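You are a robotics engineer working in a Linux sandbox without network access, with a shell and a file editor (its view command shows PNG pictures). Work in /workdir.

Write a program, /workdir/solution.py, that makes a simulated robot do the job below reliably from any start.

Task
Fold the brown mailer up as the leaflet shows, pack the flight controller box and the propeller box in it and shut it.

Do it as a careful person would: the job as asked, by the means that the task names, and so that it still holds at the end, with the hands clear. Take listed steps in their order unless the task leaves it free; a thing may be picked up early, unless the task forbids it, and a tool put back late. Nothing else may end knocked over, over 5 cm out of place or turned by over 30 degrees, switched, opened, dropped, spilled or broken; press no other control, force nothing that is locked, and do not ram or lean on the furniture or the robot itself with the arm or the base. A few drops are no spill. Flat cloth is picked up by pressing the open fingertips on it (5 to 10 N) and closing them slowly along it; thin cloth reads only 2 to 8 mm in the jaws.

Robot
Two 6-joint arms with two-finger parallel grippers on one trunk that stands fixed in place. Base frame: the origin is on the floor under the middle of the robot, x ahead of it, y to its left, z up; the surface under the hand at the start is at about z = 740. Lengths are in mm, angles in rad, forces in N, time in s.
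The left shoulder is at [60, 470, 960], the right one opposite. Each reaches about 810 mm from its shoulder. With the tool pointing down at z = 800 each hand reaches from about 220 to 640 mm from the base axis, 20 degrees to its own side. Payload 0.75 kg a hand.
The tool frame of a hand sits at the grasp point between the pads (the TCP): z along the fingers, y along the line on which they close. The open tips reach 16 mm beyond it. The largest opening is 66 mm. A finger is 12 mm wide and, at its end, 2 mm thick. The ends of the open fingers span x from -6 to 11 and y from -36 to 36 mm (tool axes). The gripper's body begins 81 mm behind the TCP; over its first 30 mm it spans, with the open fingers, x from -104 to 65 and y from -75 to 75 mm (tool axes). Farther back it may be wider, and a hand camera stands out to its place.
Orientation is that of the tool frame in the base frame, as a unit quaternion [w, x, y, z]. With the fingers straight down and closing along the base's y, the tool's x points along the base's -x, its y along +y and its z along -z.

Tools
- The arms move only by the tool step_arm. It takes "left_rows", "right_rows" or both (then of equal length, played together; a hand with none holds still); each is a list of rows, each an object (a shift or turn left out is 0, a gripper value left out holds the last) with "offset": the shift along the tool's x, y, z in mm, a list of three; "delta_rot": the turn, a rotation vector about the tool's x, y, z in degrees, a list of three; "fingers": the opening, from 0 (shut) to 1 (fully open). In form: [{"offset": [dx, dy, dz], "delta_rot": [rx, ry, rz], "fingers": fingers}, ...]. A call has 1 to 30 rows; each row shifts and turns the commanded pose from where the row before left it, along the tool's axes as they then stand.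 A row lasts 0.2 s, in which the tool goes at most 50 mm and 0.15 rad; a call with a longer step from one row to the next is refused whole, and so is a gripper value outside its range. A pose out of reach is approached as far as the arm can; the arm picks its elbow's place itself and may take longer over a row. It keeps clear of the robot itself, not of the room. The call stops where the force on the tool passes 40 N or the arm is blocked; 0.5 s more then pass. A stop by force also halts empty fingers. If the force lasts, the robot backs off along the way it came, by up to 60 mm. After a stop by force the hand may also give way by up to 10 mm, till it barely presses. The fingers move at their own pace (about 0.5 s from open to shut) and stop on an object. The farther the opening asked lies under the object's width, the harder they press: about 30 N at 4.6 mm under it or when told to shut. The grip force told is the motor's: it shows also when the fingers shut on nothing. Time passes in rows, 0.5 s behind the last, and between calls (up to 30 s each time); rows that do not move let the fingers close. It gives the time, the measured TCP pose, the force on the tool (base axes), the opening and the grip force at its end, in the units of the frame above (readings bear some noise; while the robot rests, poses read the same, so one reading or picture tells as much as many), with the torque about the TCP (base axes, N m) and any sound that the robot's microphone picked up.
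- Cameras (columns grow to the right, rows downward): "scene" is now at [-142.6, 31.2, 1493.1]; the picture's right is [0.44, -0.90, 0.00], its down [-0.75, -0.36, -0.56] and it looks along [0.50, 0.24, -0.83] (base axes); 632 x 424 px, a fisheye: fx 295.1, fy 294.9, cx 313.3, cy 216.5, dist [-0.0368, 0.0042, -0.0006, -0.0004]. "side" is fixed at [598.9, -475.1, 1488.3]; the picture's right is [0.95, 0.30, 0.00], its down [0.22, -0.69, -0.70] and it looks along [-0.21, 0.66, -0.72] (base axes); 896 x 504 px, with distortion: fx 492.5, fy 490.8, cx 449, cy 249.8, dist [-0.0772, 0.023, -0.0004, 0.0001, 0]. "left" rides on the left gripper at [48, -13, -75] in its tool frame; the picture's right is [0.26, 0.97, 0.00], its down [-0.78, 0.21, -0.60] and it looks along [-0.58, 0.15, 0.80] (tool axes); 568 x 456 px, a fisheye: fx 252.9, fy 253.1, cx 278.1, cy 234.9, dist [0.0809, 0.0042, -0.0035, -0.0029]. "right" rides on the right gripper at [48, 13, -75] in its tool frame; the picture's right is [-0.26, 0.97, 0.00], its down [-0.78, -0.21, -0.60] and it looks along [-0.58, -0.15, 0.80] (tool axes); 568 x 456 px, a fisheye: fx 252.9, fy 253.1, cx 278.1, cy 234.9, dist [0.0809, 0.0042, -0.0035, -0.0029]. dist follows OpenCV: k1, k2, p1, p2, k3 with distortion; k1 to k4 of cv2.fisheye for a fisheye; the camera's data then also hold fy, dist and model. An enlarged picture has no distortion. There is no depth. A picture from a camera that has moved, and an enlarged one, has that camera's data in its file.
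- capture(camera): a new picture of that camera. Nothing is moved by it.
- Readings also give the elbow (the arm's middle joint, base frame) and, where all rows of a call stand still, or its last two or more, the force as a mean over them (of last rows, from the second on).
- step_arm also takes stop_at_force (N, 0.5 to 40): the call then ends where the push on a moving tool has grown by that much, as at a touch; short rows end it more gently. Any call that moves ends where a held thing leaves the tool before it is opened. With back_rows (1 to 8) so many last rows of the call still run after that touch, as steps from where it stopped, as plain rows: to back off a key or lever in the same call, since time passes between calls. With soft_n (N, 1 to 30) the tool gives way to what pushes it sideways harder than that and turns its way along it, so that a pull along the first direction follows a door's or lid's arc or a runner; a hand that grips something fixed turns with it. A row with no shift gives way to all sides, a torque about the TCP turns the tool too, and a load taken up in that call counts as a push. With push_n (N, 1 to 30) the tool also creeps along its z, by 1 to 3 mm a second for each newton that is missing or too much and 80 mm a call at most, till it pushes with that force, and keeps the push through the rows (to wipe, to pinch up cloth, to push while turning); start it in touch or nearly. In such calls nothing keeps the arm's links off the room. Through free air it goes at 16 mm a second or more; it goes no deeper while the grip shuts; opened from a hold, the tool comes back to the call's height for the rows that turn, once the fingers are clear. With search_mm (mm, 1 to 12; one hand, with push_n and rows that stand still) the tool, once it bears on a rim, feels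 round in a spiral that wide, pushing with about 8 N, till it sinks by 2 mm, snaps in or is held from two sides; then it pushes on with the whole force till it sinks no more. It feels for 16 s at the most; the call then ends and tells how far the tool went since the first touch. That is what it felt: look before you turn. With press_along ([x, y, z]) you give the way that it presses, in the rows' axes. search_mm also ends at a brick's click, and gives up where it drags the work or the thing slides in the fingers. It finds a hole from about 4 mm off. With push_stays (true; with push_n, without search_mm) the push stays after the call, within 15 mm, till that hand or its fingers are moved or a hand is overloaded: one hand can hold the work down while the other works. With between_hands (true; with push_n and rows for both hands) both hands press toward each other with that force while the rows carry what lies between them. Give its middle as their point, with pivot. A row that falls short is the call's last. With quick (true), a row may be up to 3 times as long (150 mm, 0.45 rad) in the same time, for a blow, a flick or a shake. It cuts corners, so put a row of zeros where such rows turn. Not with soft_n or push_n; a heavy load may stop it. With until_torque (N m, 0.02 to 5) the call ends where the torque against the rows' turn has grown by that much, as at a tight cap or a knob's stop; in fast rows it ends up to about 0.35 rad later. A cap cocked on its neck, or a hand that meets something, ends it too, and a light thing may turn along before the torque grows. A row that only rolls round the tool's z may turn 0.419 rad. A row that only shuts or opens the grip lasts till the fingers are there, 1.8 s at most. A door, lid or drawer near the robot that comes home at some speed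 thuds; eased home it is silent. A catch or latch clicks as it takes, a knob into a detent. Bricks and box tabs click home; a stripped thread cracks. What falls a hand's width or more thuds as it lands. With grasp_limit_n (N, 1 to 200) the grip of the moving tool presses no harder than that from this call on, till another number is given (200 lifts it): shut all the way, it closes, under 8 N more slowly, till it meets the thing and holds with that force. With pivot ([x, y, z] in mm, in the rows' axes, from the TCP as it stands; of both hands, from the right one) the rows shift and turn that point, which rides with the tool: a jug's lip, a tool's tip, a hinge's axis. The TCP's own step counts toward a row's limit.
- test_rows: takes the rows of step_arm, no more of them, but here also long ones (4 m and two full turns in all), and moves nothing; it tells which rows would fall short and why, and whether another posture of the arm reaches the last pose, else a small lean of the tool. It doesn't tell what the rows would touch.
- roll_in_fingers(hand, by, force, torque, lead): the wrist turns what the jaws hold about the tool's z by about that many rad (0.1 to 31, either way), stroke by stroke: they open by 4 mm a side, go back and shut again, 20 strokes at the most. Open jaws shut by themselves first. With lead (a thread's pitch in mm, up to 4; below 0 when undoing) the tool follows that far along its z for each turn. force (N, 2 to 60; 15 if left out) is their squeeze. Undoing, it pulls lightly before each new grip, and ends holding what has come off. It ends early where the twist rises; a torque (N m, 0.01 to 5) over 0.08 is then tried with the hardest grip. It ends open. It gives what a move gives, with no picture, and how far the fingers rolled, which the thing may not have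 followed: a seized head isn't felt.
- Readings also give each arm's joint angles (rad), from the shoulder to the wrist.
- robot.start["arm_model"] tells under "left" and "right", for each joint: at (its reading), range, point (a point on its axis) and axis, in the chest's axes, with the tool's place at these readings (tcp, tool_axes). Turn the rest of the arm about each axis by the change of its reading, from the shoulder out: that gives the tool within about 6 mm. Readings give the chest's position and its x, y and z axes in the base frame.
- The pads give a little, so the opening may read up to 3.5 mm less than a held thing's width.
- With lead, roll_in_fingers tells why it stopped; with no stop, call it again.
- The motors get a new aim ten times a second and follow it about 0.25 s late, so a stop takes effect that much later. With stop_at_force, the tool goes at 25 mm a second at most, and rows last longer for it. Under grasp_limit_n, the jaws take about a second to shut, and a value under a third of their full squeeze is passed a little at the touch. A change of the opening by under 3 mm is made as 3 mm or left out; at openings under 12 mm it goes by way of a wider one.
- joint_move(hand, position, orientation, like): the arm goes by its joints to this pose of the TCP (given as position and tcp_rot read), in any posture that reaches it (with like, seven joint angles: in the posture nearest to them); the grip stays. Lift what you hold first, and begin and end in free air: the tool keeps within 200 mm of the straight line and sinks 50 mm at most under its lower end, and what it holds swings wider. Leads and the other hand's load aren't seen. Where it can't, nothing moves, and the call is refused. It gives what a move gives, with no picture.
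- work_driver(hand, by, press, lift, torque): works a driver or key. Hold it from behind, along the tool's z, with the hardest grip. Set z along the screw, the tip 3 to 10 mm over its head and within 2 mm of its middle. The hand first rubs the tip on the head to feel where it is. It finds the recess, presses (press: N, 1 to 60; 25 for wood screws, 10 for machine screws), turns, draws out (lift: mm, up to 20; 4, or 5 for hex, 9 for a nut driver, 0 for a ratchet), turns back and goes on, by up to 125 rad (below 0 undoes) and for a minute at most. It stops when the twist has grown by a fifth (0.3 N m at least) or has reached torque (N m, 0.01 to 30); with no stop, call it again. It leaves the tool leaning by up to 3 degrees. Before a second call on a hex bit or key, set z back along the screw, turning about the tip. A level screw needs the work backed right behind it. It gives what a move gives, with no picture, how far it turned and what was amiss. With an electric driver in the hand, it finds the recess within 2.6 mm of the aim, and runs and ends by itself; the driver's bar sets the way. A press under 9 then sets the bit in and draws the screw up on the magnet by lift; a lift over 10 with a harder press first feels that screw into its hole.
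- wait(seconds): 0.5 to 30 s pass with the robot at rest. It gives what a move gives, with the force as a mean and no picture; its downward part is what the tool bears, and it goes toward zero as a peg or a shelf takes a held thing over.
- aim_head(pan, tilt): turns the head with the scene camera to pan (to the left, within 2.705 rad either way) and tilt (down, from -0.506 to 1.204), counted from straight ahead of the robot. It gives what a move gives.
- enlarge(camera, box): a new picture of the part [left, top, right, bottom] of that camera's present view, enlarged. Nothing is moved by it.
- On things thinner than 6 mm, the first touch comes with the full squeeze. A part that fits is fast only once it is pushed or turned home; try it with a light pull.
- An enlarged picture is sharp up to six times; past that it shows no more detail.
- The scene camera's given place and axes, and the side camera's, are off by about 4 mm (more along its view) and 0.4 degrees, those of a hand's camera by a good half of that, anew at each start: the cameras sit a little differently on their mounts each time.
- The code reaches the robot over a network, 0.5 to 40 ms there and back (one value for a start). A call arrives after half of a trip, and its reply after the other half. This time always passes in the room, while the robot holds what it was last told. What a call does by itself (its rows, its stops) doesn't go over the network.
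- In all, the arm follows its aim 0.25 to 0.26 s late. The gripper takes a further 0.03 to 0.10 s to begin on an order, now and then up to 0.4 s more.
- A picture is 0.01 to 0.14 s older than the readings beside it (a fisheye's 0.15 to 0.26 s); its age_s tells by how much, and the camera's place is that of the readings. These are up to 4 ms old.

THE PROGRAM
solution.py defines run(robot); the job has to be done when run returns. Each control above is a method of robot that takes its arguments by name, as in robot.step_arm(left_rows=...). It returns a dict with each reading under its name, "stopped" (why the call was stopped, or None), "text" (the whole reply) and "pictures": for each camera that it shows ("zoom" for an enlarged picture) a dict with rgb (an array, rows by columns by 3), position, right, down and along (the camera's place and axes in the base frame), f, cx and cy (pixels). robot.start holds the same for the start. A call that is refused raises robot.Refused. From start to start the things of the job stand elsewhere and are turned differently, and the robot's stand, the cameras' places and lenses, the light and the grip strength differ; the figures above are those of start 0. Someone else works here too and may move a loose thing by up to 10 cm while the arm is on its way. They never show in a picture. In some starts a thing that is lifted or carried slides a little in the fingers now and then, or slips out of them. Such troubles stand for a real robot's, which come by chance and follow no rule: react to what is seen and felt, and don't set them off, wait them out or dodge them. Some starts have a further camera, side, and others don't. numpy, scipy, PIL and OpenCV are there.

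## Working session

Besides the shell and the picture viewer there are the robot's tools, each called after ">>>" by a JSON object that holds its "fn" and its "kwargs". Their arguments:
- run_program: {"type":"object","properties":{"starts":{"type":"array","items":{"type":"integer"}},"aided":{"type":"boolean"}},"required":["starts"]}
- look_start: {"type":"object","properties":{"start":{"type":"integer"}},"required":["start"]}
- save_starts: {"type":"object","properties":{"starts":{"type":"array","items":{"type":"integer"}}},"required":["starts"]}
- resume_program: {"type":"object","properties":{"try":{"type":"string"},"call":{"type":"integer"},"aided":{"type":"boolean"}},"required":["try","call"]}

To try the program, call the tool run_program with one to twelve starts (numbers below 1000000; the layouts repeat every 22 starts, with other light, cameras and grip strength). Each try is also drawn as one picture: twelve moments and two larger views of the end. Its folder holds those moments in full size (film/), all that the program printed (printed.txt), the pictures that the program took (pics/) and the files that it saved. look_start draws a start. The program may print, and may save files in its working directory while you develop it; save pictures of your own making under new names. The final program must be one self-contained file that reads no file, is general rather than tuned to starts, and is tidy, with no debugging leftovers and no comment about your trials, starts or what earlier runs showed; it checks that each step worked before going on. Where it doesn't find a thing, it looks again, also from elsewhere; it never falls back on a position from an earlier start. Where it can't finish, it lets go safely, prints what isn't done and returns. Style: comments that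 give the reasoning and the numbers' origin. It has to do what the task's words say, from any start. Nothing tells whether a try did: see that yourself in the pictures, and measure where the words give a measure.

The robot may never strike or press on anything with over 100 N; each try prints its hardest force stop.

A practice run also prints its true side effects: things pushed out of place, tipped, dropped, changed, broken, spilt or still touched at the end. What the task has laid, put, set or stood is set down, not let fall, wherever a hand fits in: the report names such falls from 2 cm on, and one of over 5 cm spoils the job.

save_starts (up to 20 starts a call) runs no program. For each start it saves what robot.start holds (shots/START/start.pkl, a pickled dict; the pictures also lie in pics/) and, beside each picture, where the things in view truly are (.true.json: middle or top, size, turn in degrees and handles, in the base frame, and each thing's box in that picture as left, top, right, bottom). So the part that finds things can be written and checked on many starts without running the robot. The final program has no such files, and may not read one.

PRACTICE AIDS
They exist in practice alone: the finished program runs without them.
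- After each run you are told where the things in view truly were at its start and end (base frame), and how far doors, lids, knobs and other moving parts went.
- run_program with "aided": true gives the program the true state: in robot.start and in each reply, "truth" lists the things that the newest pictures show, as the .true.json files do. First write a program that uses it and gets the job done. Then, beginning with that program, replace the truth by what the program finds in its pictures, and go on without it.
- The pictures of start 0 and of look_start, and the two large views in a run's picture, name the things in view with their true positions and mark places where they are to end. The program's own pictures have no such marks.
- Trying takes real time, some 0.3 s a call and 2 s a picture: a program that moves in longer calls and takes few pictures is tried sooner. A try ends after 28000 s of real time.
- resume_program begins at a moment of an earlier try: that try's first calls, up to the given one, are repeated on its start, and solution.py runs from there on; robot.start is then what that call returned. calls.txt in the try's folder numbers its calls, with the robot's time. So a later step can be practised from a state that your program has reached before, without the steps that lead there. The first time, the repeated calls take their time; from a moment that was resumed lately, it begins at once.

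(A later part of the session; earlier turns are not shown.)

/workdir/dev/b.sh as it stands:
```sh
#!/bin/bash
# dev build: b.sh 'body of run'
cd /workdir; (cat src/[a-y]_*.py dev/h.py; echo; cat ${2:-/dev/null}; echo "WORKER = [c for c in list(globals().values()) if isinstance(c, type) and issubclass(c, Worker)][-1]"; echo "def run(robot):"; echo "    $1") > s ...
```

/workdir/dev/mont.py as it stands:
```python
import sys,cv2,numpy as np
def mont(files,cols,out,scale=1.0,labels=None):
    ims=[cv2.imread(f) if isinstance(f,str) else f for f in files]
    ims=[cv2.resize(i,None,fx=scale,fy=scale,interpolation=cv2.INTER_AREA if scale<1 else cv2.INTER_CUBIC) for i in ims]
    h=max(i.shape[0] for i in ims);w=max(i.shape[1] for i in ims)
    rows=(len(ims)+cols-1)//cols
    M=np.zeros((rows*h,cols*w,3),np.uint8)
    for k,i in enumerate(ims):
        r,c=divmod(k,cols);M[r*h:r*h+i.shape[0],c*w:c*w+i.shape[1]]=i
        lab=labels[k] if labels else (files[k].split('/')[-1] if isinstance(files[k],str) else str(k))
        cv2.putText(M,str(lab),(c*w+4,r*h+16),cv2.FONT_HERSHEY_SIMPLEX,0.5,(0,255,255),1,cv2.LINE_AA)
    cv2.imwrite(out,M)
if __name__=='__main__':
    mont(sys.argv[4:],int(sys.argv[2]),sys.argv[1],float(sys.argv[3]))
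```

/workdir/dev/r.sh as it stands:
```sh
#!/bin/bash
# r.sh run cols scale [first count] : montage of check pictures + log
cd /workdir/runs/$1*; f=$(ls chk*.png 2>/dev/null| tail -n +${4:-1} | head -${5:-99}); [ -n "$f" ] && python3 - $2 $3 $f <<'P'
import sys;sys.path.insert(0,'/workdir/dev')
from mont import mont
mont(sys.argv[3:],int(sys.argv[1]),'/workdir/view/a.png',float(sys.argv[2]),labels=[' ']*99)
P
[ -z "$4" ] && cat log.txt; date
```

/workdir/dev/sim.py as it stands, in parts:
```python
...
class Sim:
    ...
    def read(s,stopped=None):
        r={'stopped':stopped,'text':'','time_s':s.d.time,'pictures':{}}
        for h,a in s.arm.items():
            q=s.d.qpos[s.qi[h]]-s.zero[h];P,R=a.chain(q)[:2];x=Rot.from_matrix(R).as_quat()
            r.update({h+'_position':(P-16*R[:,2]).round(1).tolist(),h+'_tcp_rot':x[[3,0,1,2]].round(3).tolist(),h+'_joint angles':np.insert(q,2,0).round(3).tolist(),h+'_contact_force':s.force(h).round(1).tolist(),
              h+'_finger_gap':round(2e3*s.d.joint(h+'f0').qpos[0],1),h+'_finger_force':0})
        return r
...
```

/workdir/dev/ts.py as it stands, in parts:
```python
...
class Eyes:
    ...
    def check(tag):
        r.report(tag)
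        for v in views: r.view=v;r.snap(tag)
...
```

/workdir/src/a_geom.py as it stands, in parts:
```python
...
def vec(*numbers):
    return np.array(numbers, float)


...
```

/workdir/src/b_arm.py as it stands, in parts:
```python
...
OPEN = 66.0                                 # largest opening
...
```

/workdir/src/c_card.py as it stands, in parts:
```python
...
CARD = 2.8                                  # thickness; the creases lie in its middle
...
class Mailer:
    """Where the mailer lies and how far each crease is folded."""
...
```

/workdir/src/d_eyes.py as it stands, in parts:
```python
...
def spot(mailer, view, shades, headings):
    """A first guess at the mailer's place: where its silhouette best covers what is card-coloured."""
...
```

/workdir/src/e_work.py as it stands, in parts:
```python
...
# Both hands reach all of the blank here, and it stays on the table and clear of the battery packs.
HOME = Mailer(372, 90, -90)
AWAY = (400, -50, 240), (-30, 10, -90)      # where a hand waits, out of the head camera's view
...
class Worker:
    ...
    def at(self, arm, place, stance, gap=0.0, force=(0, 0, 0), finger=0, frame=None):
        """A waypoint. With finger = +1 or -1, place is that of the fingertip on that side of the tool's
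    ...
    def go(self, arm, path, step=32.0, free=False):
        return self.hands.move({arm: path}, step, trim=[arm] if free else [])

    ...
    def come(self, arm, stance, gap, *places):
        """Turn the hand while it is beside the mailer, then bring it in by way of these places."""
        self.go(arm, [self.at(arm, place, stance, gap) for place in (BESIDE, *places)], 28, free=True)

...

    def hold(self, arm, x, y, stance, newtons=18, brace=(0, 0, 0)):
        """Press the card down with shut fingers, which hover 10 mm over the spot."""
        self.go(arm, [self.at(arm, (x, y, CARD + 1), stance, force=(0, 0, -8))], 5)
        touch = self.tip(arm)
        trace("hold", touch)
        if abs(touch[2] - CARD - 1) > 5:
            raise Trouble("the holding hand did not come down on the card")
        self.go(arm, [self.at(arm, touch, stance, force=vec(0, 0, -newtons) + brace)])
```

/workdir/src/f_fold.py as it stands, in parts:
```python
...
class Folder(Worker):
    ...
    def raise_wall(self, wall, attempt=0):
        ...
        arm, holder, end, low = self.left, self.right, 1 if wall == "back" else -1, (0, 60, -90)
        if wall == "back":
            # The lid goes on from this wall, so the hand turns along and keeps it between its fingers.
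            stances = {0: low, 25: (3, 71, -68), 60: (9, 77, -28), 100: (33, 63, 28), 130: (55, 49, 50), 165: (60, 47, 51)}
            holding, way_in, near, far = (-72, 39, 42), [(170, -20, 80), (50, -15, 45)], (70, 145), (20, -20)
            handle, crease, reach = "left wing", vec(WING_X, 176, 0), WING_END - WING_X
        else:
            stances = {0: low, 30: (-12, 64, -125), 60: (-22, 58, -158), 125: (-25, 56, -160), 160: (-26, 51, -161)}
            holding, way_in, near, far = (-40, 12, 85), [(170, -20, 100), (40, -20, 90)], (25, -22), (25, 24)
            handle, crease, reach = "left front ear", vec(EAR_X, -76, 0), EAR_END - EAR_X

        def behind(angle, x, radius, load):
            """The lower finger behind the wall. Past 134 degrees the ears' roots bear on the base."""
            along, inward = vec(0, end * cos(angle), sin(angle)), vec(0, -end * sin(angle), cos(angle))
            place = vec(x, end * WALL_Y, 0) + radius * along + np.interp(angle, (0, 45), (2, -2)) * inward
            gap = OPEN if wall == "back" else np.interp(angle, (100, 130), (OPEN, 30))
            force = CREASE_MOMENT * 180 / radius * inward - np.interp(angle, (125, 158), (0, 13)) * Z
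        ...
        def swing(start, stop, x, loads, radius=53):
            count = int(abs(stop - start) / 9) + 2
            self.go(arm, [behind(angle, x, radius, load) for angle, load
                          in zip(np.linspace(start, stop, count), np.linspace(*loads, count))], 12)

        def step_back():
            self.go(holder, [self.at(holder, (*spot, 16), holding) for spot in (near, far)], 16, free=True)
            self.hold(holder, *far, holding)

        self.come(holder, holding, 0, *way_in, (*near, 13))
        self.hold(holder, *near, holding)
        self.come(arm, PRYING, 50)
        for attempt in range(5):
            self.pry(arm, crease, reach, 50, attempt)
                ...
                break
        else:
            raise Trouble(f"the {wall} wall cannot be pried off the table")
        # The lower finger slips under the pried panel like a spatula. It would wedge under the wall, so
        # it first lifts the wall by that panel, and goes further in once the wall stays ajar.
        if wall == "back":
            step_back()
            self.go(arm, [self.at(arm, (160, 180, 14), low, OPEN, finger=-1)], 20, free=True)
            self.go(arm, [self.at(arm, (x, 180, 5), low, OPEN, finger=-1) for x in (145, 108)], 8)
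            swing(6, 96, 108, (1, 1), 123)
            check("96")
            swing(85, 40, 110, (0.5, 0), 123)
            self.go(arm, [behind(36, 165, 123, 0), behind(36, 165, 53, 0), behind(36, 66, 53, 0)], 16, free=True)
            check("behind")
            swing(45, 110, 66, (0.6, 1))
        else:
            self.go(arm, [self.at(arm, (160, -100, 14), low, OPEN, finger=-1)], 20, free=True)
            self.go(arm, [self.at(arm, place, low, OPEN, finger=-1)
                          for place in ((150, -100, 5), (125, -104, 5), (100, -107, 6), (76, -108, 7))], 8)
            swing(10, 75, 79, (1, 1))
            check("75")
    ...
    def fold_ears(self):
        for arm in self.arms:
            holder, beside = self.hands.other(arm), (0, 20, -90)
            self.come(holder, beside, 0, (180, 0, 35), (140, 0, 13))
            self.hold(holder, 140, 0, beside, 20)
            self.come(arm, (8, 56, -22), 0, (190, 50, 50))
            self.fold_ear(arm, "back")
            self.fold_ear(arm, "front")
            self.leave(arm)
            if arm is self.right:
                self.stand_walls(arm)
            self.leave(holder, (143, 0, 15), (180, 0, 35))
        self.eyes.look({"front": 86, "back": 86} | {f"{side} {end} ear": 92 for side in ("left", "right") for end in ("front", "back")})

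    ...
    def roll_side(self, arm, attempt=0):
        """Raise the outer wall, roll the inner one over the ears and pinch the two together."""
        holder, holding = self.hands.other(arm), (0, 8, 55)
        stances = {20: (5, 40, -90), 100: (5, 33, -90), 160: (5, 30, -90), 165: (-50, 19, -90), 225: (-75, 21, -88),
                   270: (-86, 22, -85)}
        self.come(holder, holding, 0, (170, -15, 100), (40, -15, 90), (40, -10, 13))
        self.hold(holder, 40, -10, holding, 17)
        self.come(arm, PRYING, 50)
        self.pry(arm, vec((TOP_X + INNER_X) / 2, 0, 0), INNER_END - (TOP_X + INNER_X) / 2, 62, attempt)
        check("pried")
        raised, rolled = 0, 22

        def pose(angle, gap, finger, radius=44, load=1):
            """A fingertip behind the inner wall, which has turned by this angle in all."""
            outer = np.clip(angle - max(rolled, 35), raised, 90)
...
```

```bash
cd /workdir && python3 - <<'E'
import re
p='src/f_fold.py';s=open(p).read()
s=s.replace('''holding, way_in, near, far = (-40, 12, 85), [(170, -20, 100), (40, -20, 90)], (25, -22), (25, 24)''','''holding, way_in, near, far = (-86, 20, 94), [(170, 5, 100), (45, 5, 90)], (38, 2), (38, 34)''')
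s=s.replace('''        def step_back():
            self.go(holder, [self.at(holder, (*spot, 16), holding) for spot in (near, far)], 16, free=True)
            self.hold(holder, *far, holding)

        self.come(holder, holding, 0, *way_in, (*near, 13))
        self.hold(holder, *near, holding)
''','''        def step_back():
            self.go(holder, [self.at(holder, (*spot, 16), holding, span) for spot in (near, far)], 16, free=True)
            self.hold(holder, *far, holding, span)

        span = 0 if wall == "back" else 56
        self.come(holder, holding, span, *way_in, (*near, 13))
        self.hold(holder, *near, holding, span)
''')
s=s.replace('''            self.go(arm, [self.at(arm, (x, 180, 5), low, OPEN, finger=-1) for x in (145, 108)], 8)
            swing(6, 96, 108, (1, 1), 123)
            check("96")
            swing(85, 40, 110, (0.5, 0), 123)
''','''            self.go(arm, [self.at(arm, (x, 180, z), low, OPEN, finger=-1) for x, z in ((145, 5), (108, 5), (92, 7), (74, 13))], 8)
            check("in")
            swing(8, 96, 74, (1, 1), 123)
            check("96")
            swing(85, 40, 78, (0.5, 0), 123)
''')
s=s.replace('self.hold(holder, 140, 0, beside, 20)','self.hold(holder, 140, 0, beside, newtons=20)').replace('self.hold(holder, 40, -10, holding, 17)','self.hold(holder, 40, -10, holding, newtons=17)')
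open(p,'w').write(s)
p='src/e_work.py';s=open(p).read()
s=s.replace('''    def hold(self, arm, x, y, stance, newtons=18, brace=(0, 0, 0)):
        """Press the card down with shut fingers, which hover 10 mm over the spot."""
        self.go(arm, [self.at(arm, (x, y, CARD + 1), stance, force=(0, 0, -8))], 5)''','''    def hold(self, arm, x, y, stance, gap=0, newtons=18):
        """Press the card down with the fingertips, which hover 10 mm over the spot."""
        self.go(arm, [self.at(arm, (x, y, CARD + 1), stance, gap, (0, 0, -8))], 5)''')
s=s.replace("self.go(arm, [self.at(arm, touch, stance, force=vec(0, 0, -newtons) + brace)])","self.go(arm, [self.at(arm, touch, stance, gap, -newtons * Z)])")
s=s.replace("HOME = Mailer(372, 90, -90)","HOME = Mailer(372, 84, -90)")
open(p,'w').write(s)
E
dev/b.sh "Dev(robot,1800).do('survey','align','fold_back_wall','fold_front_wall','fold_ears','roll_left','roll_right')"
```

```text
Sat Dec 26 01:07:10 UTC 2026
```

>>> {"fn": "run_program", "kwargs": {"starts": [7,0,22,29], "aided": true}}

```text
start 7: the program ran to its end; ended at 395 s after 178 calls; force stops 1, the hardest at 40 N; side effects: mailer is still touched; mailer left inner is still touched; picture: runs/041_start7/film.png
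truly, at the start (base frame, mm): brown mailer middle [339.0, 153.0, 741.0], turned -92.0 degrees; flight controller box middle [507.0, -133.0, 749.0], turned 0.0 degrees; brown mailer inside top [343.0, 153.0, 743.0], turned -92.0 degrees; propeller box middle [360.0, 479.0, 749.0], turned 1.0 degrees; brown mailer right wall top middle [333.0, -7.0, 741.0], turned to 0.0 degrees (shut 90.0, open 0.0); brown mailer right inner wall middle [331.0, -41.0, 741.0], turned to 0.0 degrees (shut 90.0, open 0.0); brown mailer right outer wall middle [334.0, 28.0, 741.0], turned to -0.0 degrees (shut 90.0, open 0.0); brown mailer left inner wall middle [347.0, 347.0, 741.0], turned to 0.0 degrees (shut 90.0, open 0.0); brown mailer right back ear middle [421.0, 35.0, 741.0], turned to 0.0 degrees (shut 90.0, open 0.0); brown mailer left wall top middle [346.0, 313.0, 741.0], turned to 0.0 degrees (shut 90.0, open 0.0); brown mailer right front ear middle [248.0, 42.0, 741.0], turned to -0.0 degrees (shut 90.0, open 0.0); brown mailer left outer wall middle [344.0, 278.0, 741.0], turned to -0.0 degrees (shut 90.0, open 0.0); brown mailer left back ear middle [431.0, 264.0, 741.0], turned to 0.0 degrees (shut 90.0, open 0.0); brown mailer right lid wing middle [510.0, 41.0, 741.0], turned to 0.0 degrees (shut 90.0, open 0.0); brown mailer left front ear middle [257.0, 272.0, 741.0], turned to -0.0 degrees (shut 90.0, open 0.0); brown mailer back wall middle [427.0, 150.0, 741.0], turned to -0.0 degrees (shut 90.0, open 0.0)
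truly, at the end (base frame, mm): brown mailer middle [376.0, 73.0, 741.0], turned -94.0 degrees; flight controller box middle [507.0, -133.0, 749.0], turned 0.0 degrees; brown mailer inside top [380.0, 72.0, 743.0], turned -94.0 degrees; propeller box middle [360.0, 479.0, 749.0], turned 1.0 degrees; brown mailer left inner wall middle [384.0, 174.0, 800.0], turned to 16.1 degrees (shut 90.0, open 0.0); brown mailer right front ear middle [338.0, -13.0, 772.0], turned to 94.7 degrees (shut 90.0, open 0.0); brown mailer left front ear middle [348.0, 155.0, 772.0], turned to 113.5 degrees (shut 90.0, open 0.0); brown mailer front wall middle [319.0, 77.0, 773.0], turned to 88.5 degrees (shut 90.0, open 0.0); brown mailer left back ear middle [418.0, 151.0, 774.0], turned to 109.7 degrees (shut 90.0, open 0.0); brown mailer left wall top middle [386.0, 207.0, 789.0], turned to 100.8 degrees (shut 90.0, open 0.0); brown mailer left outer wall middle [385.0, 188.0, 764.0], turned to 45.9 degrees (shut 90.0, open 0.0); brown mailer right back ear middle [405.0, -27.0, 774.0], turned to 73.1 degrees (shut 90.0, open 0.0); brown mailer right outer wall middle [367.0, -52.0, 742.0], turned to 0.1 degrees (shut 90.0, open 0.0); brown mailer back wall middle [436.0, 68.0, 773.0], turned to 83.7 degrees (shut 90.0, open 0.0); brown mailer left lid wing middle [462.0, 171.0, 858.0], turned to 18.0 degrees (shut 90.0, open 0.0); brown mailer right wall top middle [365.0, -87.0, 742.0], turned to 0.8 degrees (shut 90.0, open 0.0)
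truly, parts that move: brown mailer right wall top turns from 90 (shut) to 0 (open) degrees: 0 at the start, 0 to 1.1 on the way, 0.8 at the end; brown mailer right inner wall turns from 90 (shut) to 0 (open) degrees: 0 at the start, 0 to 0 on the way, -0 at the end; brown mailer right outer wall turns from 90 (shut) to 0 (open) degrees: -0 at the start, -0.1 to 1.2 on the way, 0.1 at the end; brown mailer left inner wall turns from 90 (shut) to 0 (open) degrees: 0 at the start, -0.1 to 24 on the way, 16.1 at the end; brown mailer right back ear turns from 90 (shut) to 0 (open) degrees: 0 at the start, -12.3 to 167.4 on the way, 73.1 at the end; brown mailer left wall top turns from 90 (shut) to 0 (open) degrees: 0 at the start, 0 to 100.8 on the way, 100.8 at the end; brown mailer right front ear turns from 90 (shut) to 0 (open) degrees: -0 at the start, -34.6 to 172 on the way, 94.7 at the end; brown mailer left outer wall turns from 90 (shut) to 0 (open) degrees: -0 at the start, -3.9 to 90.5 on the way, 45.9 at the end

start 0: the program ran to its end; ended at 286 s after 135 calls; force stops 0; side effects: mailer left side is still touched; picture: runs/041_start0/film.png
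truly, at the start (base frame, mm): brown mailer middle [330.0, 68.0, 741.0], turned -88.0 degrees; flight controller box middle [538.0, -115.0, 749.0], turned 69.0 degrees; brown mailer inside top [334.0, 69.0, 743.0], turned -88.0 degrees; propeller box middle [361.0, 431.0, 749.0], turned -167.0 degrees; brown mailer right front ear middle [248.0, -50.0, 741.0], turned to -0.0 degrees (shut 90.0, open 0.0); brown mailer left inner wall middle [321.0, 262.0, 741.0], turned to 0.0 degrees (shut 90.0, open 0.0); brown mailer right outer wall middle [335.0, -56.0, 741.0], turned to -0.0 degrees (shut 90.0, open 0.0); brown mailer left wall top middle [323.0, 228.0, 741.0], turned to 0.0 degrees (shut 90.0, open 0.0); brown mailer right wall top middle [336.0, -91.0, 741.0], turned to 0.0 degrees (shut 90.0, open 0.0); brown mailer left outer wall middle [324.0, 193.0, 741.0], turned to -0.0 degrees (shut 90.0, open 0.0); brown mailer left back ear middle [411.0, 187.0, 741.0], turned to 0.0 degrees (shut 90.0, open 0.0); brown mailer right inner wall middle [338.0, -126.0, 741.0], turned to 0.0 degrees (shut 90.0, open 0.0); brown mailer front wall middle [242.0, 65.0, 741.0], turned to -0.0 degrees (shut 90.0, open 0.0); brown mailer right back ear middle [421.0, -43.0, 741.0], turned to 0.0 degrees (shut 90.0, open 0.0); brown mailer left front ear middle [238.0, 179.0, 741.0], turned to -0.0 degrees (shut 90.0, open 0.0); brown mailer left lid wing middle [500.0, 181.0, 741.0], turned to 0.0 degrees (shut 90.0, open 0.0)
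truly, at the end (base frame, mm): brown mailer middle [380.0, 88.0, 742.0], turned -104.0 degrees; flight controller box middle [538.0, -115.0, 749.0], turned 69.0 degrees; brown mailer inside top [384.0, 87.0, 743.0], turned -104.0 degrees; propeller box middle [361.0, 431.0, 749.0], turned -167.0 degrees; brown mailer left wall top middle [419.0, 243.0, 741.0], turned to 0.8 degrees (shut 90.0, open 0.0); brown mailer right back ear middle [418.0, -40.0, 770.0], turned to -8.8 degrees (shut 90.0, open 0.0); brown mailer left outer wall middle [410.0, 209.0, 741.0], turned to -0.1 degrees (shut 90.0, open 0.0); brown mailer left inner wall middle [427.0, 276.0, 742.0], turned to 0.1 degrees (shut 90.0, open 0.0); brown mailer left back ear middle [440.0, 164.0, 777.0], turned to 93.2 degrees (shut 90.0, open 0.0); brown mailer right lid wing middle [453.0, -39.0, 850.0], turned to 0.4 degrees (shut 90.0, open 0.0); brown mailer right wall top middle [341.0, -67.0, 742.0], turned to 1.0 degrees (shut 90.0, open 0.0); brown mailer right outer wall middle [349.0, -34.0, 742.0], turned to -0.0 degrees (shut 90.0, open 0.0); brown mailer right inner wall middle [333.0, -101.0, 742.0], turned to -0.0 degrees (shut 90.0, open 0.0); brown mailer left front ear middle [333.0, 194.0, 778.0], turned to 86.5 degrees (shut 90.0, open 0.0); brown mailer left lid wing middle [498.0, 165.0, 853.0], turned to 18.8 degrees (shut 90.0, open 0.0); brown mailer back wall middle [443.0, 72.0, 772.0], turned to 75.1 degrees (shut 90.0, open 0.0)
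truly, parts that move: brown mailer right front ear turns from 90 (shut) to 0 (open) degrees: -0 at the start, -0 to 1.2 on the way, 1.2 at the end; brown mailer left inner wall turns from 90 (shut) to 0 (open) degrees: 0 at the start, 0 to 0.2 on the way, 0.1 at the end; brown mailer right outer wall turns from 90 (shut) to 0 (open) degrees: -0 at the start, -0.1 to 3.3 on the way, -0 at the end; brown mailer left wall top turns from 90 (shut) to 0 (open) degrees: 0 at the start, -0.1 to 0.8 on the way, 0.8 at the end; brown mailer right wall top turns from 90 (shut) to 0 (open) degrees: 0 at the start, 0 to 1 on the way, 1 at the end; brown mailer left outer wall turns from 90 (shut) to 0 (open) degrees: -0 at the start, -0.1 to 0.4 on the way, -0.1 at the end; brown mailer left back ear turns from 90 (shut) to 0 (open) degrees: 0 at the start, -27.5 to 171.7 on the way, 93.2 at the end; brown mailer right inner wall turns from 90 (shut) to 0 (open) degrees: 0 at the start, 0 to 0 on the way, -0 at the end

start 22: the program ran to its end; ended at 397 s after 182 calls; force stops 1, the hardest at 44 N; side effects: mailer is still touched; mailer left inner is still touched; picture: runs/041_start22/film.png
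truly, at the start (base frame, mm): brown mailer middle [330.0, 68.0, 741.0], turned -88.0 degrees; flight controller box middle [538.0, -115.0, 749.0], turned 69.0 degrees; brown mailer inside top [334.0, 69.0, 743.0], turned -88.0 degrees; propeller box middle [361.0, 431.0, 749.0], turned -167.0 degrees; brown mailer right outer wall middle [335.0, -56.0, 741.0], turned to -0.0 degrees (shut 90.0, open 0.0); brown mailer right wall top middle [336.0, -91.0, 741.0], turned to 0.0 degrees (shut 90.0, open 0.0); brown mailer right inner wall middle [338.0, -126.0, 741.0], turned to 0.0 degrees (shut 90.0, open 0.0); brown mailer right back ear middle [421.0, -43.0, 741.0], turned to 0.0 degrees (shut 90.0, open 0.0); brown mailer right front ear middle [248.0, -50.0, 741.0], turned to -0.0 degrees (shut 90.0, open 0.0); brown mailer back wall middle [418.0, 72.0, 741.0], turned to -0.0 degrees (shut 90.0, open 0.0); brown mailer front wall middle [242.0, 65.0, 741.0], turned to -0.0 degrees (shut 90.0, open 0.0); brown mailer right lid wing middle [509.0, -29.0, 741.0], turned to 0.0 degrees (shut 90.0, open 0.0); small white pack middle [378.0, -243.0, 749.0], turned -86.0 degrees; small blue pack middle [298.0, -243.0, 749.0], turned -88.0 degrees; brown mailer left inner wall middle [321.0, 262.0, 741.0], turned to 0.0 degrees (shut 90.0, open 0.0); brown mailer left wall top middle [323.0, 228.0, 741.0], turned to 0.0 degrees (shut 90.0, open 0.0)
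truly, at the end (base frame, mm): brown mailer middle [369.0, 75.0, 741.0], turned -96.0 degrees; flight controller box middle [538.0, -115.0, 749.0], turned 69.0 degrees; brown mailer inside top [373.0, 75.0, 743.0], turned -96.0 degrees; propeller box middle [361.0, 431.0, 749.0], turned -167.0 degrees; brown mailer left inner wall middle [379.0, 178.0, 799.0], turned to 12.4 degrees (shut 90.0, open 0.0); brown mailer left front ear middle [343.0, 159.0, 772.0], turned to 112.3 degrees (shut 90.0, open 0.0); brown mailer front wall middle [312.0, 81.0, 773.0], turned to 89.0 degrees (shut 90.0, open 0.0); brown mailer right back ear middle [395.0, -17.0, 775.0], turned to 92.8 degrees (shut 90.0, open 0.0); brown mailer left back ear middle [414.0, 153.0, 774.0], turned to 107.7 degrees (shut 90.0, open 0.0); brown mailer left wall top middle [382.0, 210.0, 787.0], turned to 104.9 degrees (shut 90.0, open 0.0); brown mailer left outer wall middle [380.0, 191.0, 763.0], turned to 43.9 degrees (shut 90.0, open 0.0); brown mailer right outer wall middle [356.0, -49.0, 742.0], turned to 0.2 degrees (shut 90.0, open 0.0); brown mailer back wall middle [429.0, 69.0, 773.0], turned to 82.7 degrees (shut 90.0, open 0.0); brown mailer right front ear middle [291.0, -31.0, 771.0], turned to -21.2 degrees (shut 90.0, open 0.0); brown mailer left lid wing middle [457.0, 170.0, 858.0], turned to 20.8 degrees (shut 90.0, open 0.0); brown mailer right wall top middle [352.0, -84.0, 742.0], turned to 0.8 degrees (shut 90.0, open 0.0)
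truly, parts that move: brown mailer right outer wall turns from 90 (shut) to 0 (open) degrees: -0 at the start, -0.2 to 1.1 on the way, 0.2 at the end; brown mailer right wall top turns from 90 (shut) to 0 (open) degrees: 0 at the start, 0 to 1 on the way, 0.8 at the end; brown mailer right inner wall turns from 90 (shut) to 0 (open) degrees: 0 at the start, 0 to 0 on the way, -0 at the end; brown mailer right back ear turns from 90 (shut) to 0 (open) degrees: 0 at the start, -9.2 to 170.2 on the way, 92.8 at the end; brown mailer right front ear turns from 90 (shut) to 0 (open) degrees: -0 at the start, -41.5 to -0 on the way, -21.2 at the end; brown mailer back wall turns from 90 (shut) to 0 (open) degrees: -0 at the start, -0.1 to 145 on the way, 82.7 at the end; brown mailer front wall turns from 90 (shut) to 0 (open) degrees: -0 at the start, -0 to 150.2 on the way, 89 at the end; brown mailer right lid wing turns from 90 (shut) to 0 (open) degrees: 0 at the start, 0 to 1.5 on the way, 1.4 at the end

start 29: the program ran to its end; ended at 404 s after 178 calls; force stops 1, the hardest at 40 N; side effects: mailer is still touched; mailer left inner is still touched; picture: runs/041_start29/film.png
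truly, at the start (base frame, mm): brown mailer middle [339.0, 153.0, 741.0], turned -92.0 degrees; flight controller box middle [507.0, -133.0, 749.0], turned 0.0 degrees; brown mailer inside top [343.0, 153.0, 743.0], turned -92.0 degrees; propeller box middle [360.0, 479.0, 749.0], turned 1.0 degrees; brown mailer left inner wall middle [347.0, 347.0, 741.0], turned to 0.0 degrees (shut 90.0, open 0.0); brown mailer left wall top middle [346.0, 313.0, 741.0], turned to 0.0 degrees (shut 90.0, open 0.0); brown mailer left outer wall middle [344.0, 278.0, 741.0], turned to -0.0 degrees (shut 90.0, open 0.0); brown mailer right wall top middle [333.0, -7.0, 741.0], turned to 0.0 degrees (shut 90.0, open 0.0); brown mailer right front ear middle [248.0, 42.0, 741.0], turned to -0.0 degrees (shut 90.0, open 0.0); brown mailer right outer wall middle [334.0, 28.0, 741.0], turned to -0.0 degrees (shut 90.0, open 0.0); brown mailer right inner wall middle [331.0, -41.0, 741.0], turned to 0.0 degrees (shut 90.0, open 0.0); brown mailer left front ear middle [257.0, 272.0, 741.0], turned to -0.0 degrees (shut 90.0, open 0.0); brown mailer left back ear middle [431.0, 264.0, 741.0], turned to 0.0 degrees (shut 90.0, open 0.0); brown mailer right back ear middle [421.0, 35.0, 741.0], turned to 0.0 degrees (shut 90.0, open 0.0); brown mailer front wall middle [252.0, 157.0, 741.0], turned to 0.0 degrees (shut 90.0, open 0.0); brown mailer left lid wing middle [518.0, 251.0, 741.0], turned to 0.0 degrees (shut 90.0, open 0.0)
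truly, at the end (base frame, mm): brown mailer middle [386.0, 88.0, 741.0], turned -101.0 degrees; flight controller box middle [507.0, -133.0, 749.0], turned 0.0 degrees; brown mailer inside top [390.0, 87.0, 743.0], turned -101.0 degrees; propeller box middle [360.0, 479.0, 749.0], turned 1.0 degrees; brown mailer left inner wall middle [394.0, 131.0, 806.0], turned to 59.9 degrees (shut 90.0, open 0.0); brown mailer left wall top middle [400.0, 164.0, 806.0], turned to 20.9 degrees (shut 90.0, open 0.0); brown mailer right back ear middle [412.0, -6.0, 778.0], turned to 94.6 degrees (shut 90.0, open 0.0); brown mailer front wall middle [310.0, 103.0, 764.0], turned to 47.2 degrees (shut 90.0, open 0.0); brown mailer left outer wall middle [402.0, 173.0, 772.0], turned to 103.3 degrees (shut 90.0, open 0.0); brown mailer right outer wall middle [363.0, -35.0, 742.0], turned to 0.1 degrees (shut 90.0, open 0.0); brown mailer left front ear middle [341.0, 176.0, 779.0], turned to 118.2 degrees (shut 90.0, open 0.0); brown mailer right front ear middle [289.0, -11.0, 763.0], turned to -1.4 degrees (shut 90.0, open 0.0); brown mailer left back ear middle [451.0, 146.0, 775.0], turned to 146.1 degrees (shut 90.0, open 0.0); brown mailer back wall middle [452.0, 76.0, 771.0], turned to 70.6 degrees (shut 90.0, open 0.0); brown mailer right wall top middle [357.0, -69.0, 742.0], turned to 0.8 degrees (shut 90.0, open 0.0); brown mailer lid middle [494.0, 68.0, 845.0], turned to -16.9 degrees (shut 90.0, open 0.0)
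truly, parts that move: brown mailer left inner wall turns from 90 (shut) to 0 (open) degrees: 0 at the start, -0.1 to 61.3 on the way, 59.9 at the end; brown mailer left wall top turns from 90 (shut) to 0 (open) degrees: 0 at the start, 0 to 38.2 on the way, 20.9 at the end; brown mailer left outer wall turns from 90 (shut) to 0 (open) degrees: -0 at the start, -1.9 to 103.3 on the way, 103.3 at the end; brown mailer right wall top turns from 90 (shut) to 0 (open) degrees: 0 at the start, 0 to 1.2 on the way, 0.8 at the end; brown mailer right front ear turns from 90 (shut) to 0 (open) degrees: -0 at the start, -1.5 to 0.1 on the way, -1.4 at the end; brown mailer right outer wall turns from 90 (shut) to 0 (open) degrees: -0 at the start, -0.1 to 1 on the way, 0.1 at the end; brown mailer right inner wall turns from 90 (shut) to 0 (open) degrees: 0 at the start, 0 to 0 on the way, -0 at the end; brown mailer left front ear turns from 90 (shut) to 0 (open) degrees: -0 at the start, -0.1 to 145.2 on the way, 118.2 at the end
```

```bash
cd /workdir && cat > dev/l.sh <<'E'
#!/bin/bash
# l.sh RUN [from-pattern] : logs of all starts of a run
for d in /workdir/runs/$1_*; do echo "--- $(basename $d)"; sed -n "/${2:-.}/,\$p" $d/log.txt | grep -v '^  File\|^    \|^Traceback\|^$\|^lag' | cut -c1-${3:-250}; done; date
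E
chmod +x dev/l.sh; dev/l.sh 041 'stage align'
```

```text
--- 041_start0
== stage align call 44 t72 real 94
hold [ 71.6 145.4   2.9]
edge -0.72 [1.8 1.  0.1]
look 0.73 [372.4  85.4] -90.88 LW=5
edge -0.55 [-1.7 -1.3 -0. ]
look 0.74 [374.2  87.6] -92.13 LW=18
hold [ 21.  -22.1   4. ]
[in] M[374.0, 88.0, 741.0] y-93.0 t0 LW=25 lid=2 back=5  | l [ 65 184 41] e[ 8 4 -1] F[ 4 -4 -0] g66 | r [ 22 -22  4] e[ 1 0 -0] F[-3 1 19] g0
[96] M[374.0, 88.0, 741.0] y-93.0 t0 LW=20 back=93 lid=7  | l [ 90 19 127] e[ 1 2 -0] F[-0 6 -2] g66 | r [ 22 -22  4] e[ 1 0 -0] F[-3 3 19] g0
[behind] M[374.0, 88.0, 741.0] y-93.0 t0 LBE=8 LW=20 back=42  | l [60 84 59] e[0 0 0] F[ 1 -4 2] g66 | r [ 22 -22  4] e[ 1 0 -0] F[-3 2 20] g0
[110] M[372.0, 89.0, 741.0] y-92.0 t0 LW=18 back=109  | l [84 15 51] e[-2 0 -2] F[0 2 1] g66 | r [ 22 -23  4] e[ 1 -1 -0] F[-3 1 21] g0
[158] M[371.0, 89.0, 741.0] y-92.0 t0 LBE=-28 LW=14 back=146 lid=-37  | l [92 -3 33] e[-0 8 8] F[ 0 4 24] g66 | r [ 21 -24  4] e[ 1 -2 -0] F[-2 0 19] g0
look 0.72 [372.7  87.7] -91.85 back=84 lid=-17 LW=19
== stage fold_back_wall call 84 t158 real 229
hold [39.   0.4  3.5]
edge -0.43 [ 1.8 -1.1  0. ]
look 0.71 [371.8  87.3] -91.72 back=84 lid=-18 LFE=13 LW=19
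[75] M[371.0, 88.0, 741.0] y-92.0 t0 LFE=17 front=70 back=82 RBE=-12 LBE=-8 lid=-17  | l [ 82 -47 65] e[ 5 -1 -5] F[ 2 -6 -7] g66 | r [40 1 4] e[ 1 -0 0] F[-2 4 18] g56
hold [41.  31.1  3.3]
[110] M[390.0, 87.0, 741.0] y-105.0 t0 LFE=17 back=78 front=72 RBE=-12 lid=-16 LBE=-8  | l [ 68 -16 64] e[ 4 2 -3] F[ 3 -6 3] g54 | r [45 33 3] e[4 2 0] F[-3 3 11] g56
[158] M[398.0, 86.0, 741.0] y-110.0 t0 LFE=17 back=78 front=45 RBE=-12 lid=-16 LBE=-8  | l [75 -7 13] e[ 10 -11 -17] F[ 2 -3 1] g31 | r [46 34 3] e[ 5 3 -0] F[-2 3 13] g56
look 0.57 [398.2  83.6] -110.26 front=38 back=78 lid=-19 LFE=15 LW=19
== stage fold_front_wall call 114 t226 real 338
hold [142.5  -2.3   2.2]
hold [139.7  -2.6   2.6]
<run_path>.Trouble: the right hand cannot reach [417.  19. 762.]
[ERR] M[380.0, 88.0, 742.0] y-104.0 t0 RBE=-9 LBE=93 LFE=86 LW=19 back=75  | l [140 -3  2] e[ 0 0 -0] F[-3 3 20] g0 | r [125 84 29] e[67 50 7] F[ 4 -2 1] g0
--- 041_start22
== stage align call 44 t72 real 94
hold [ 73.4 146.4   3.5]
edge 0.08 [-29.7 -11.    2.9]
look 0.77 [367.7  77.2] -88.91 
edge -0.16 [-1.8 -4.   0. ]
look 0.81 [370.   79.4] -90.7 
edge 0.06 [-0.8  0.9  0.7]
look 0.74 [370.9  80.5] -91.2 LW=7
edge -0.22 [-2.2 -4.1 -0.1]
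look 0.78 [372.5  82.4] -92.35 LW=20
hold [ 22.5 -23.9   4.7]
[in] M[369.0, 80.0, 741.0] y-94.0 t0 LW=26 lid=2 back=5  | l [ 65 184 42] e[7 4 1] F[ 3 -6 0] g66 | r [ 24 -25  5] e[ 2 -1 0] F[-5 3 18] g0
[96] M[368.0, 80.0, 741.0] y-94.0 t0 LW=21 back=92 lid=7  | l [ 89 18 128] e[0 1 1] F[-2 7 -2] g66 | r [ 25 -25  5] e[ 2 -1 0] F[-6 4 18] g0
[behind] M[368.0, 80.0, 741.0] y-94.0 t0 LBE=8 LW=21 back=40  | l [59 84 59] e[0 0 0] F[ 2 -4 2] g66 | r [ 25 -25  5] e[ 2 -1 0] F[-5 3 18] g0
[110] M[367.0, 81.0, 741.0] y-93.0 t0 LW=21 back=108  | l [84 13 51] e[-2 -1 -2] F[1 0 1] g66 | r [ 25 -26  5] e[ 2 -2 0] F[-4 2 18] g0
[158] M[366.0, 80.0, 741.0] y-93.0 t0 LBE=-23 LW=21 back=145 lid=-35  | l [91 -4 34] e[-1 7 9] F[-1 6 22] g66 | r [ 25 -26  5] e[ 3 -2 -0] F[-4 2 17] g0
look 0.71 [368.7  79.2] -92.46 back=82 lid=-16 LW=21
== stage fold_back_wall call 98 t179 real 261
hold [39.1  0.6  4.3]
edge -0.41 [-0.5 -1.7  0.1]
look 0.73 [368.2  78.9] -92.28 back=83 lid=-17 LFE=16 LW=22
[75] M[365.0, 78.0, 741.0] y-92.0 t0 LFE=19 front=70 back=81 RBE=-9 LBE=-9 lid=-16  | l [ 81 -48 65] e[ 4 -3 -5] F[ 4 -5 -7] g66 | r [40 -0 4] e[ 2 -1 -0] F[-2 4 19] g56
hold [40.7 32.5  4.1]
[110] M[366.0, 78.0, 743.0] y-93.0 t1 back=80 LFE=18 RBE=-9 front=106 LO=-4 LBE=-9 LT=3 lid=-16 LW=21  | l [ 63 -22 66] e[-1 -4 -0] F[ 7 -11 10] g54 | r [41 33 5] e[0 1 1] F[-0 1 21] g56
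[158] M[370.0, 77.0, 741.0] y-95.0 t0 LFE=-37 back=79 front=150 RBE=-9 RFE=-42 LBE=-9 lid=-16  | l [ 60 -10 27] e[ -5 -14 -3] F[ 5 -11 24] g30 | r [43 36 4] e[ 2 3 -0] F[-2 3 20] g56
look 0.65 [370.5  76.7] -94.96 front=88 back=81 lid=-17 LFE=-16 LW=22 RFE=-22
== stage fold_front_wall call 128 t248 real 370
hold [141.6  -1.7   2.6]
hold [141.8  -0.4   2.7]
look 0.73 [369.   75.4] -94.84 front=88 back=84 lid=-17 LFE=95 LBE=96 LW=21 RFE=-22 RBE=90
== stage fold_ears call 164 t353 real 516
hold [ 42.1 -10.3   3.9]
edge -0.21 [ 0.5 -2.1  0.4]
[pried] M[367.0, 76.0, 741.0] y-95.0 t0 LI=5 front=89 RBE=93 LT=12 back=82 RFE=-21 LFE=95 LBE=94 lid=-15  | l [212 -2 42] e[0 0 0] F[-1 1 3] g50 | r [ 42 -10  4] e[-0 0 -0] F[ 1 0 19] g0
[160] M[367.0, 76.0, 741.0] y-95.0 t0 LI=18 front=89 RBE=93 LT=45 back=82 RFE=-21 lid=-15 LO=90 LFE=95 LBE=94 LW=21  | l [ 28 -1 102] e[ 1 -2 3] F[ 8 -6 9] g50 | r [ 42 -10  4] e[-0 0 -0] F[ 1 0 18] g0
  STOP call 181 stopped in row 9 (left hand): the force on the tool passed its limit at 44 N (the readings are from after the stop); the commanded pose is now the measured one
<run_path>.Snag: stopped in row 9 (left hand): the force on the tool passed its limit at 44 N (the readings are from after the stop); the commanded pose is now the measured one
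[ERR] M[369.0, 75.0, 741.0] y-96.0 t0 LI=12 LFE=112 front=89 RBE=93 LBE=108 LT=105 LO=44 back=83 RFE=-21 LW=21  | l [70 2 69] e[0 0 0] F[1 0 4] g49 | r [43 -9 4] e[0 0 0] F[-0 0 4] g0
--- 041_start29
== stage align call 54 t94 real 122
hold [ 73.8 145.4   2.2]
edge 0.73 [-1.9  0.2  0.8]
look 0.75 [377.1  92.2] -90.57 LW=4
edge 0.59 [-2.2 -0.8 -0. ]
look 0.74 [379.1  94.6] -91.86 LW=19
hold [ 21.6 -25.4   1.8]
[in] M[379.0, 89.0, 741.0] y-93.0 t0 LW=25 lid=2 back=5  | l [ 66 186 42] e[9 6 1] F[ 3 -3 -2] g66 | r [ 23 -25  2] e[ 1 0 -0] F[-5 2 20] g0
[96] M[379.0, 89.0, 741.0] y-93.0 t0 LW=20 back=93 lid=7  | l [ 90 17 128] e[1 1 1] F[ 0 4 -2] g66 | r [ 23 -25  2] e[ 1 0 -0] F[-5 3 20] g0
[behind] M[379.0, 88.0, 741.0] y-93.0 t0 LBE=6 LW=20 back=39  | l [60 84 58] e[0 0 0] F[ 3 -4 2] g66 | r [ 23 -25  2] e[ 1 0 -0] F[-2 2 20] g0
[110] M[378.0, 89.0, 741.0] y-93.0 t0 LW=20 back=109  | l [84 15 53] e[-2 1 0] F[ 0 2 -0] g66 | r [ 23 -26  2] e[ 1 -1 -0] F[-1 -0 20] g0
[158] M[378.0, 89.0, 741.0] y-93.0 t0 LBE=-28 LW=20 back=147 lid=-38  | l [91 -3 35] e[-1 9 10] F[ 0 4 23] g66 | r [ 23 -26  2] e[ 1 -1 -0] F[-1 0 20] g0
look 0.77 [377.8  93.4] -92.42 back=84 lid=-18 LW=21
== stage fold_back_wall call 94 t181 real 259
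hold [40.7  1.3  1.9]
edge 0.74 [-2.2 -2.   0.4]
look 0.7 [376.6  92.7] -92.35 back=84 lid=-19 LFE=12 LW=21
[75] M[378.0, 86.0, 741.0] y-92.0 t0 LFE=19 front=73 back=82 RBE=-12 LBE=-10 lid=-17  | l [ 83 -45 64] e[ 6 1 -6] F[ 2 -5 -6] g66 | r [42 2 2] e[ 2 -0 -0] F[-4 3 20] g56
hold [40.8 33.4  1.9]
[110] M[381.0, 87.0, 742.0] y-95.0 t0 back=80 LFE=18 RBE=-12 front=102 LO=-2 LBE=-10 LT=2 lid=-17 LW=20  | l [ 63 -19 66] e[-2 -1 -0] F[ 4 -9 8] g54 | r [41 35 2] e[-0 1 0] F[-5 5 21] g56
[158] M[397.0, 86.0, 741.0] y-103.0 t0 LFE=15 back=78 front=60 RBE=-12 lid=-17 LBE=-10  | l [ 67 -13 11] e[ 3 -18 -19] F[ 3 -6 7] g32 | r [45 41 2] e[4 8 0] F[ 1 3 20] g56
look 0.51 [393.7  90.9] -103.59 front=58 back=78 lid=-20 LFE=-4 LW=24
== stage fold_front_wall call 124 t251 real 368
hold [143.2   0.3   1.7]
hold [140.4  -2.1   3.7]
  SHORT call 148 ["right hand out of reach, approached as far as the arm can: row 8 (row 8: the arm would meet the robot's body; short by 14.0 mm and 0.0 rad)"]
look 0.69 [382.   91.4] -99.89 front=45 back=84 lid=-18 LFE=81 LBE=96 LW=19 RBE=92
== stage fold_ears call 160 t359 real 515
hold [ 40.5 -12.9   2. ]
edge 0.59 [ 1.8 -2.5  0.1]
[pried] M[386.0, 88.0, 741.0] y-100.0 t0 LI=2 RBE=95 LT=14 front=43 back=82 LFE=79 LBE=94 lid=-17  | l [211 -1 43] e[0 0 0] F[-0 -0 2] g50 | r [ 42 -13  2] e[ 1 0 -0] F[-2 2 16] g0
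[160] M[386.0, 88.0, 741.0] y-100.0 t0 LI=51 RBE=95 LT=13 front=43 back=82 lid=-17 LO=93 LBE=110 LFE=95 LW=20  | l [ 30  0 102] e[ 2 -0 3] F[ 10 -11 12] g50 | r [ 42 -12  2] e[1 1 0] F[-2 2 17] g0
  STOP call 177 stopped in row 11 (left hand): the force on the tool passed its limit at 40 N (the readings are from after the stop) (hand on the other arm); the commanded pose is now the measured one
<run_path>.Snag: stopped in row 11 (left hand): the force on the tool passed its limit at 40 N (the readings are from after the stop) (hand on the other arm); the commanded pose is now the measured one
[ERR] M[386.0, 88.0, 741.0] y-101.0 t0 LI=60 LT=21 RBE=95 front=47 LO=103 LFE=118 LBE=146 back=71 lid=-17  | l [33 -1 75] e[0 0 0] F[-1 -1 3] g38 | r [ 42 -12  2] e[0 0 0] F[2 0 2] g0
--- 041_start7
== stage align call 54 t92 real 122
hold [ 74.4 146.6   2.6]
edge 0.36 [ 0.4 -1.7  0.3]
look 0.74 [376.6  84. ] -90.2 
edge 0.06 [-1.8 -3.7  0.4]
look 0.77 [377.9  85.5] -91.27 LW=17
hold [ 23.4 -25.2   2.1]
[in] M[377.0, 79.0, 741.0] y-92.0 t0 LW=24 back=4  | l [ 66 183 39] e[ 8 3 -2] F[ 3 -4 -0] g66 | r [ 25 -25  2] e[ 1 0 -0] F[-4 3 20] g0
[96] M[376.0, 78.0, 741.0] y-92.0 t0 LW=18 back=92 lid=7  | l [ 90 17 128] e[2 0 1] F[-1 6 -3] g66 | r [ 25 -25  2] e[ 1 -0 -0] F[-4 3 19] g0
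[behind] M[376.0, 78.0, 741.0] y-92.0 t0 LBE=7 LW=18 back=41  | l [60 83 60] e[0 0 0] F[ 3 -4 2] g66 | r [ 25 -25  2] e[ 1 -0 -0] F[-5 3 19] g0
[110] M[376.0, 79.0, 741.0] y-92.0 t0 LW=18 back=109  | l [85 15 51] e[-2 1 -2] F[0 1 1] g66 | r [ 25 -26  2] e[ 1 -1 -0] F[-2 2 20] g0
[158] M[376.0, 78.0, 741.0] y-92.0 t0 LBE=-28 LW=18 back=147 lid=-39  | l [91 -3 34] e[-1 9 9] F[ 0 4 24] g66 | r [ 25 -26  2] e[ 1 -1 -0] F[-4 1 18] g0
look 0.67 [373.3  83.7] -91.99 back=84 lid=-19 LW=19
== stage fold_back_wall call 94 t177 real 254
hold [41.1  0.8  1.8]
edge 0.5 [-2.4 -0.5  0.6]
look 0.63 [372.8  83.1] -91.83 back=85 lid=-20 LFE=17 LW=19
[75] M[374.0, 76.0, 741.0] y-91.0 t0 LFE=19 front=71 back=82 RBE=-12 LBE=-11 lid=-18  | l [ 83 -46 65] e[ 6 -0 -6] F[ 3 -6 -7] g66 | r [42 1 2] e[ 1 -0 0] F[-3 3 21] g56
hold [41.1 31.8  1.9]
[110] M[374.0, 75.0, 743.0] y-92.0 t1 back=81 LFE=18 front=107 RBE=-12 LO=-4 LBE=-11 LT=3 lid=-18 LW=18  | l [ 63 -21 68] e[-1 -2 2] F[ 6 -11 11] g54 | r [41 32 3] e[0 0 1] F[ 0 1 21] g56
[158] M[378.0, 75.0, 741.0] y-94.0 t0 LFE=-35 back=81 front=149 RBE=-12 RFE=-35 LBE=-11 lid=-18  | l [ 54 -11 28] e[-10 -15 -2] F[ 0 -7 16] g30 | r [43 34 2] e[ 2 3 -0] F[ 1 1 19] g56
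look 0.63 [375.5  81.1] -94.58 front=87 back=82 lid=-20 LFE=-12 LW=19 RFE=-17
== stage fold_front_wall call 124 t246 real 362
hold [141.1  -4.8   1.8]
hold [142.8  -1.8   2.9]
look 0.69 [373.6  79.2] -93.86 front=87 back=85 lid=-20 LFE=95 LBE=94 LW=19 RFE=95 RBE=73
== stage fold_ears call 160 t351 real 510
hold [ 41.  -13.1   2.3]
edge 0.26 [-1.7 -1.1  0.3]
[pried] M[376.0, 73.0, 741.0] y-94.0 t0 RFE=95 LI=7 front=89 RBE=73 LT=9 back=83 LFE=94 LBE=92 lid=-17  | l [213  0 42] e[0 0 0] F[-1 1 2] g50 | r [ 41 -13  2] e[0 0 0] F[-2 2 18] g0
[160] M[376.0, 73.0, 741.0] y-94.0 t0 LI=23 RFE=95 front=88 LT=36 RBE=73 back=83 lid=-17 LO=90 LW=18 LFE=94 LBE=92  | l [ 28  1 106] e[1 1 7] F[11 -7 12] g50 | r [ 42 -13  2] e[1 0 0] F[-0 2 18] g0
  STOP call 177 stopped in row 9 (left hand): the force on the tool passed its limit at 40 N (the readings are from after the stop); the commanded pose is now the measured one
<run_path>.Snag: stopped in row 9 (left hand): the force on the tool passed its limit at 40 N (the readings are from after the stop); the commanded pose is now the measured one
[ERR] M[376.0, 73.0, 741.0] y-94.0 t0 LI=16 RFE=95 LFE=114 front=88 LBE=110 LT=101 LO=46 RBE=73 back=84 LW=18  | l [69 0 70] e[0 0 0] F[ 2 -2 4] g47 | r [ 42 -13  2] e[0 0 0] F[ 3 -0 4] g0
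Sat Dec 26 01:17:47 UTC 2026
```

```bash
cd /workdir && tail -12 runs/041_start7/calls.txt | cut -c1-200; dev/r.sh 041_start7 3 0.9 8 3
```

```text
167 370.5 s step_arm
168 371.9 s step_arm
169 375.9 s step_arm
170 377.4 s step_arm
171 377.4 s enlarge
172 379.2 s step_arm
173 385.8 s step_arm
174 388.9 s step_arm
175 388.9 s enlarge
176 392.6 s step_arm
177 394.8 s step_arm
178 394.8 s enlarge
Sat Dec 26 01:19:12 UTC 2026
```

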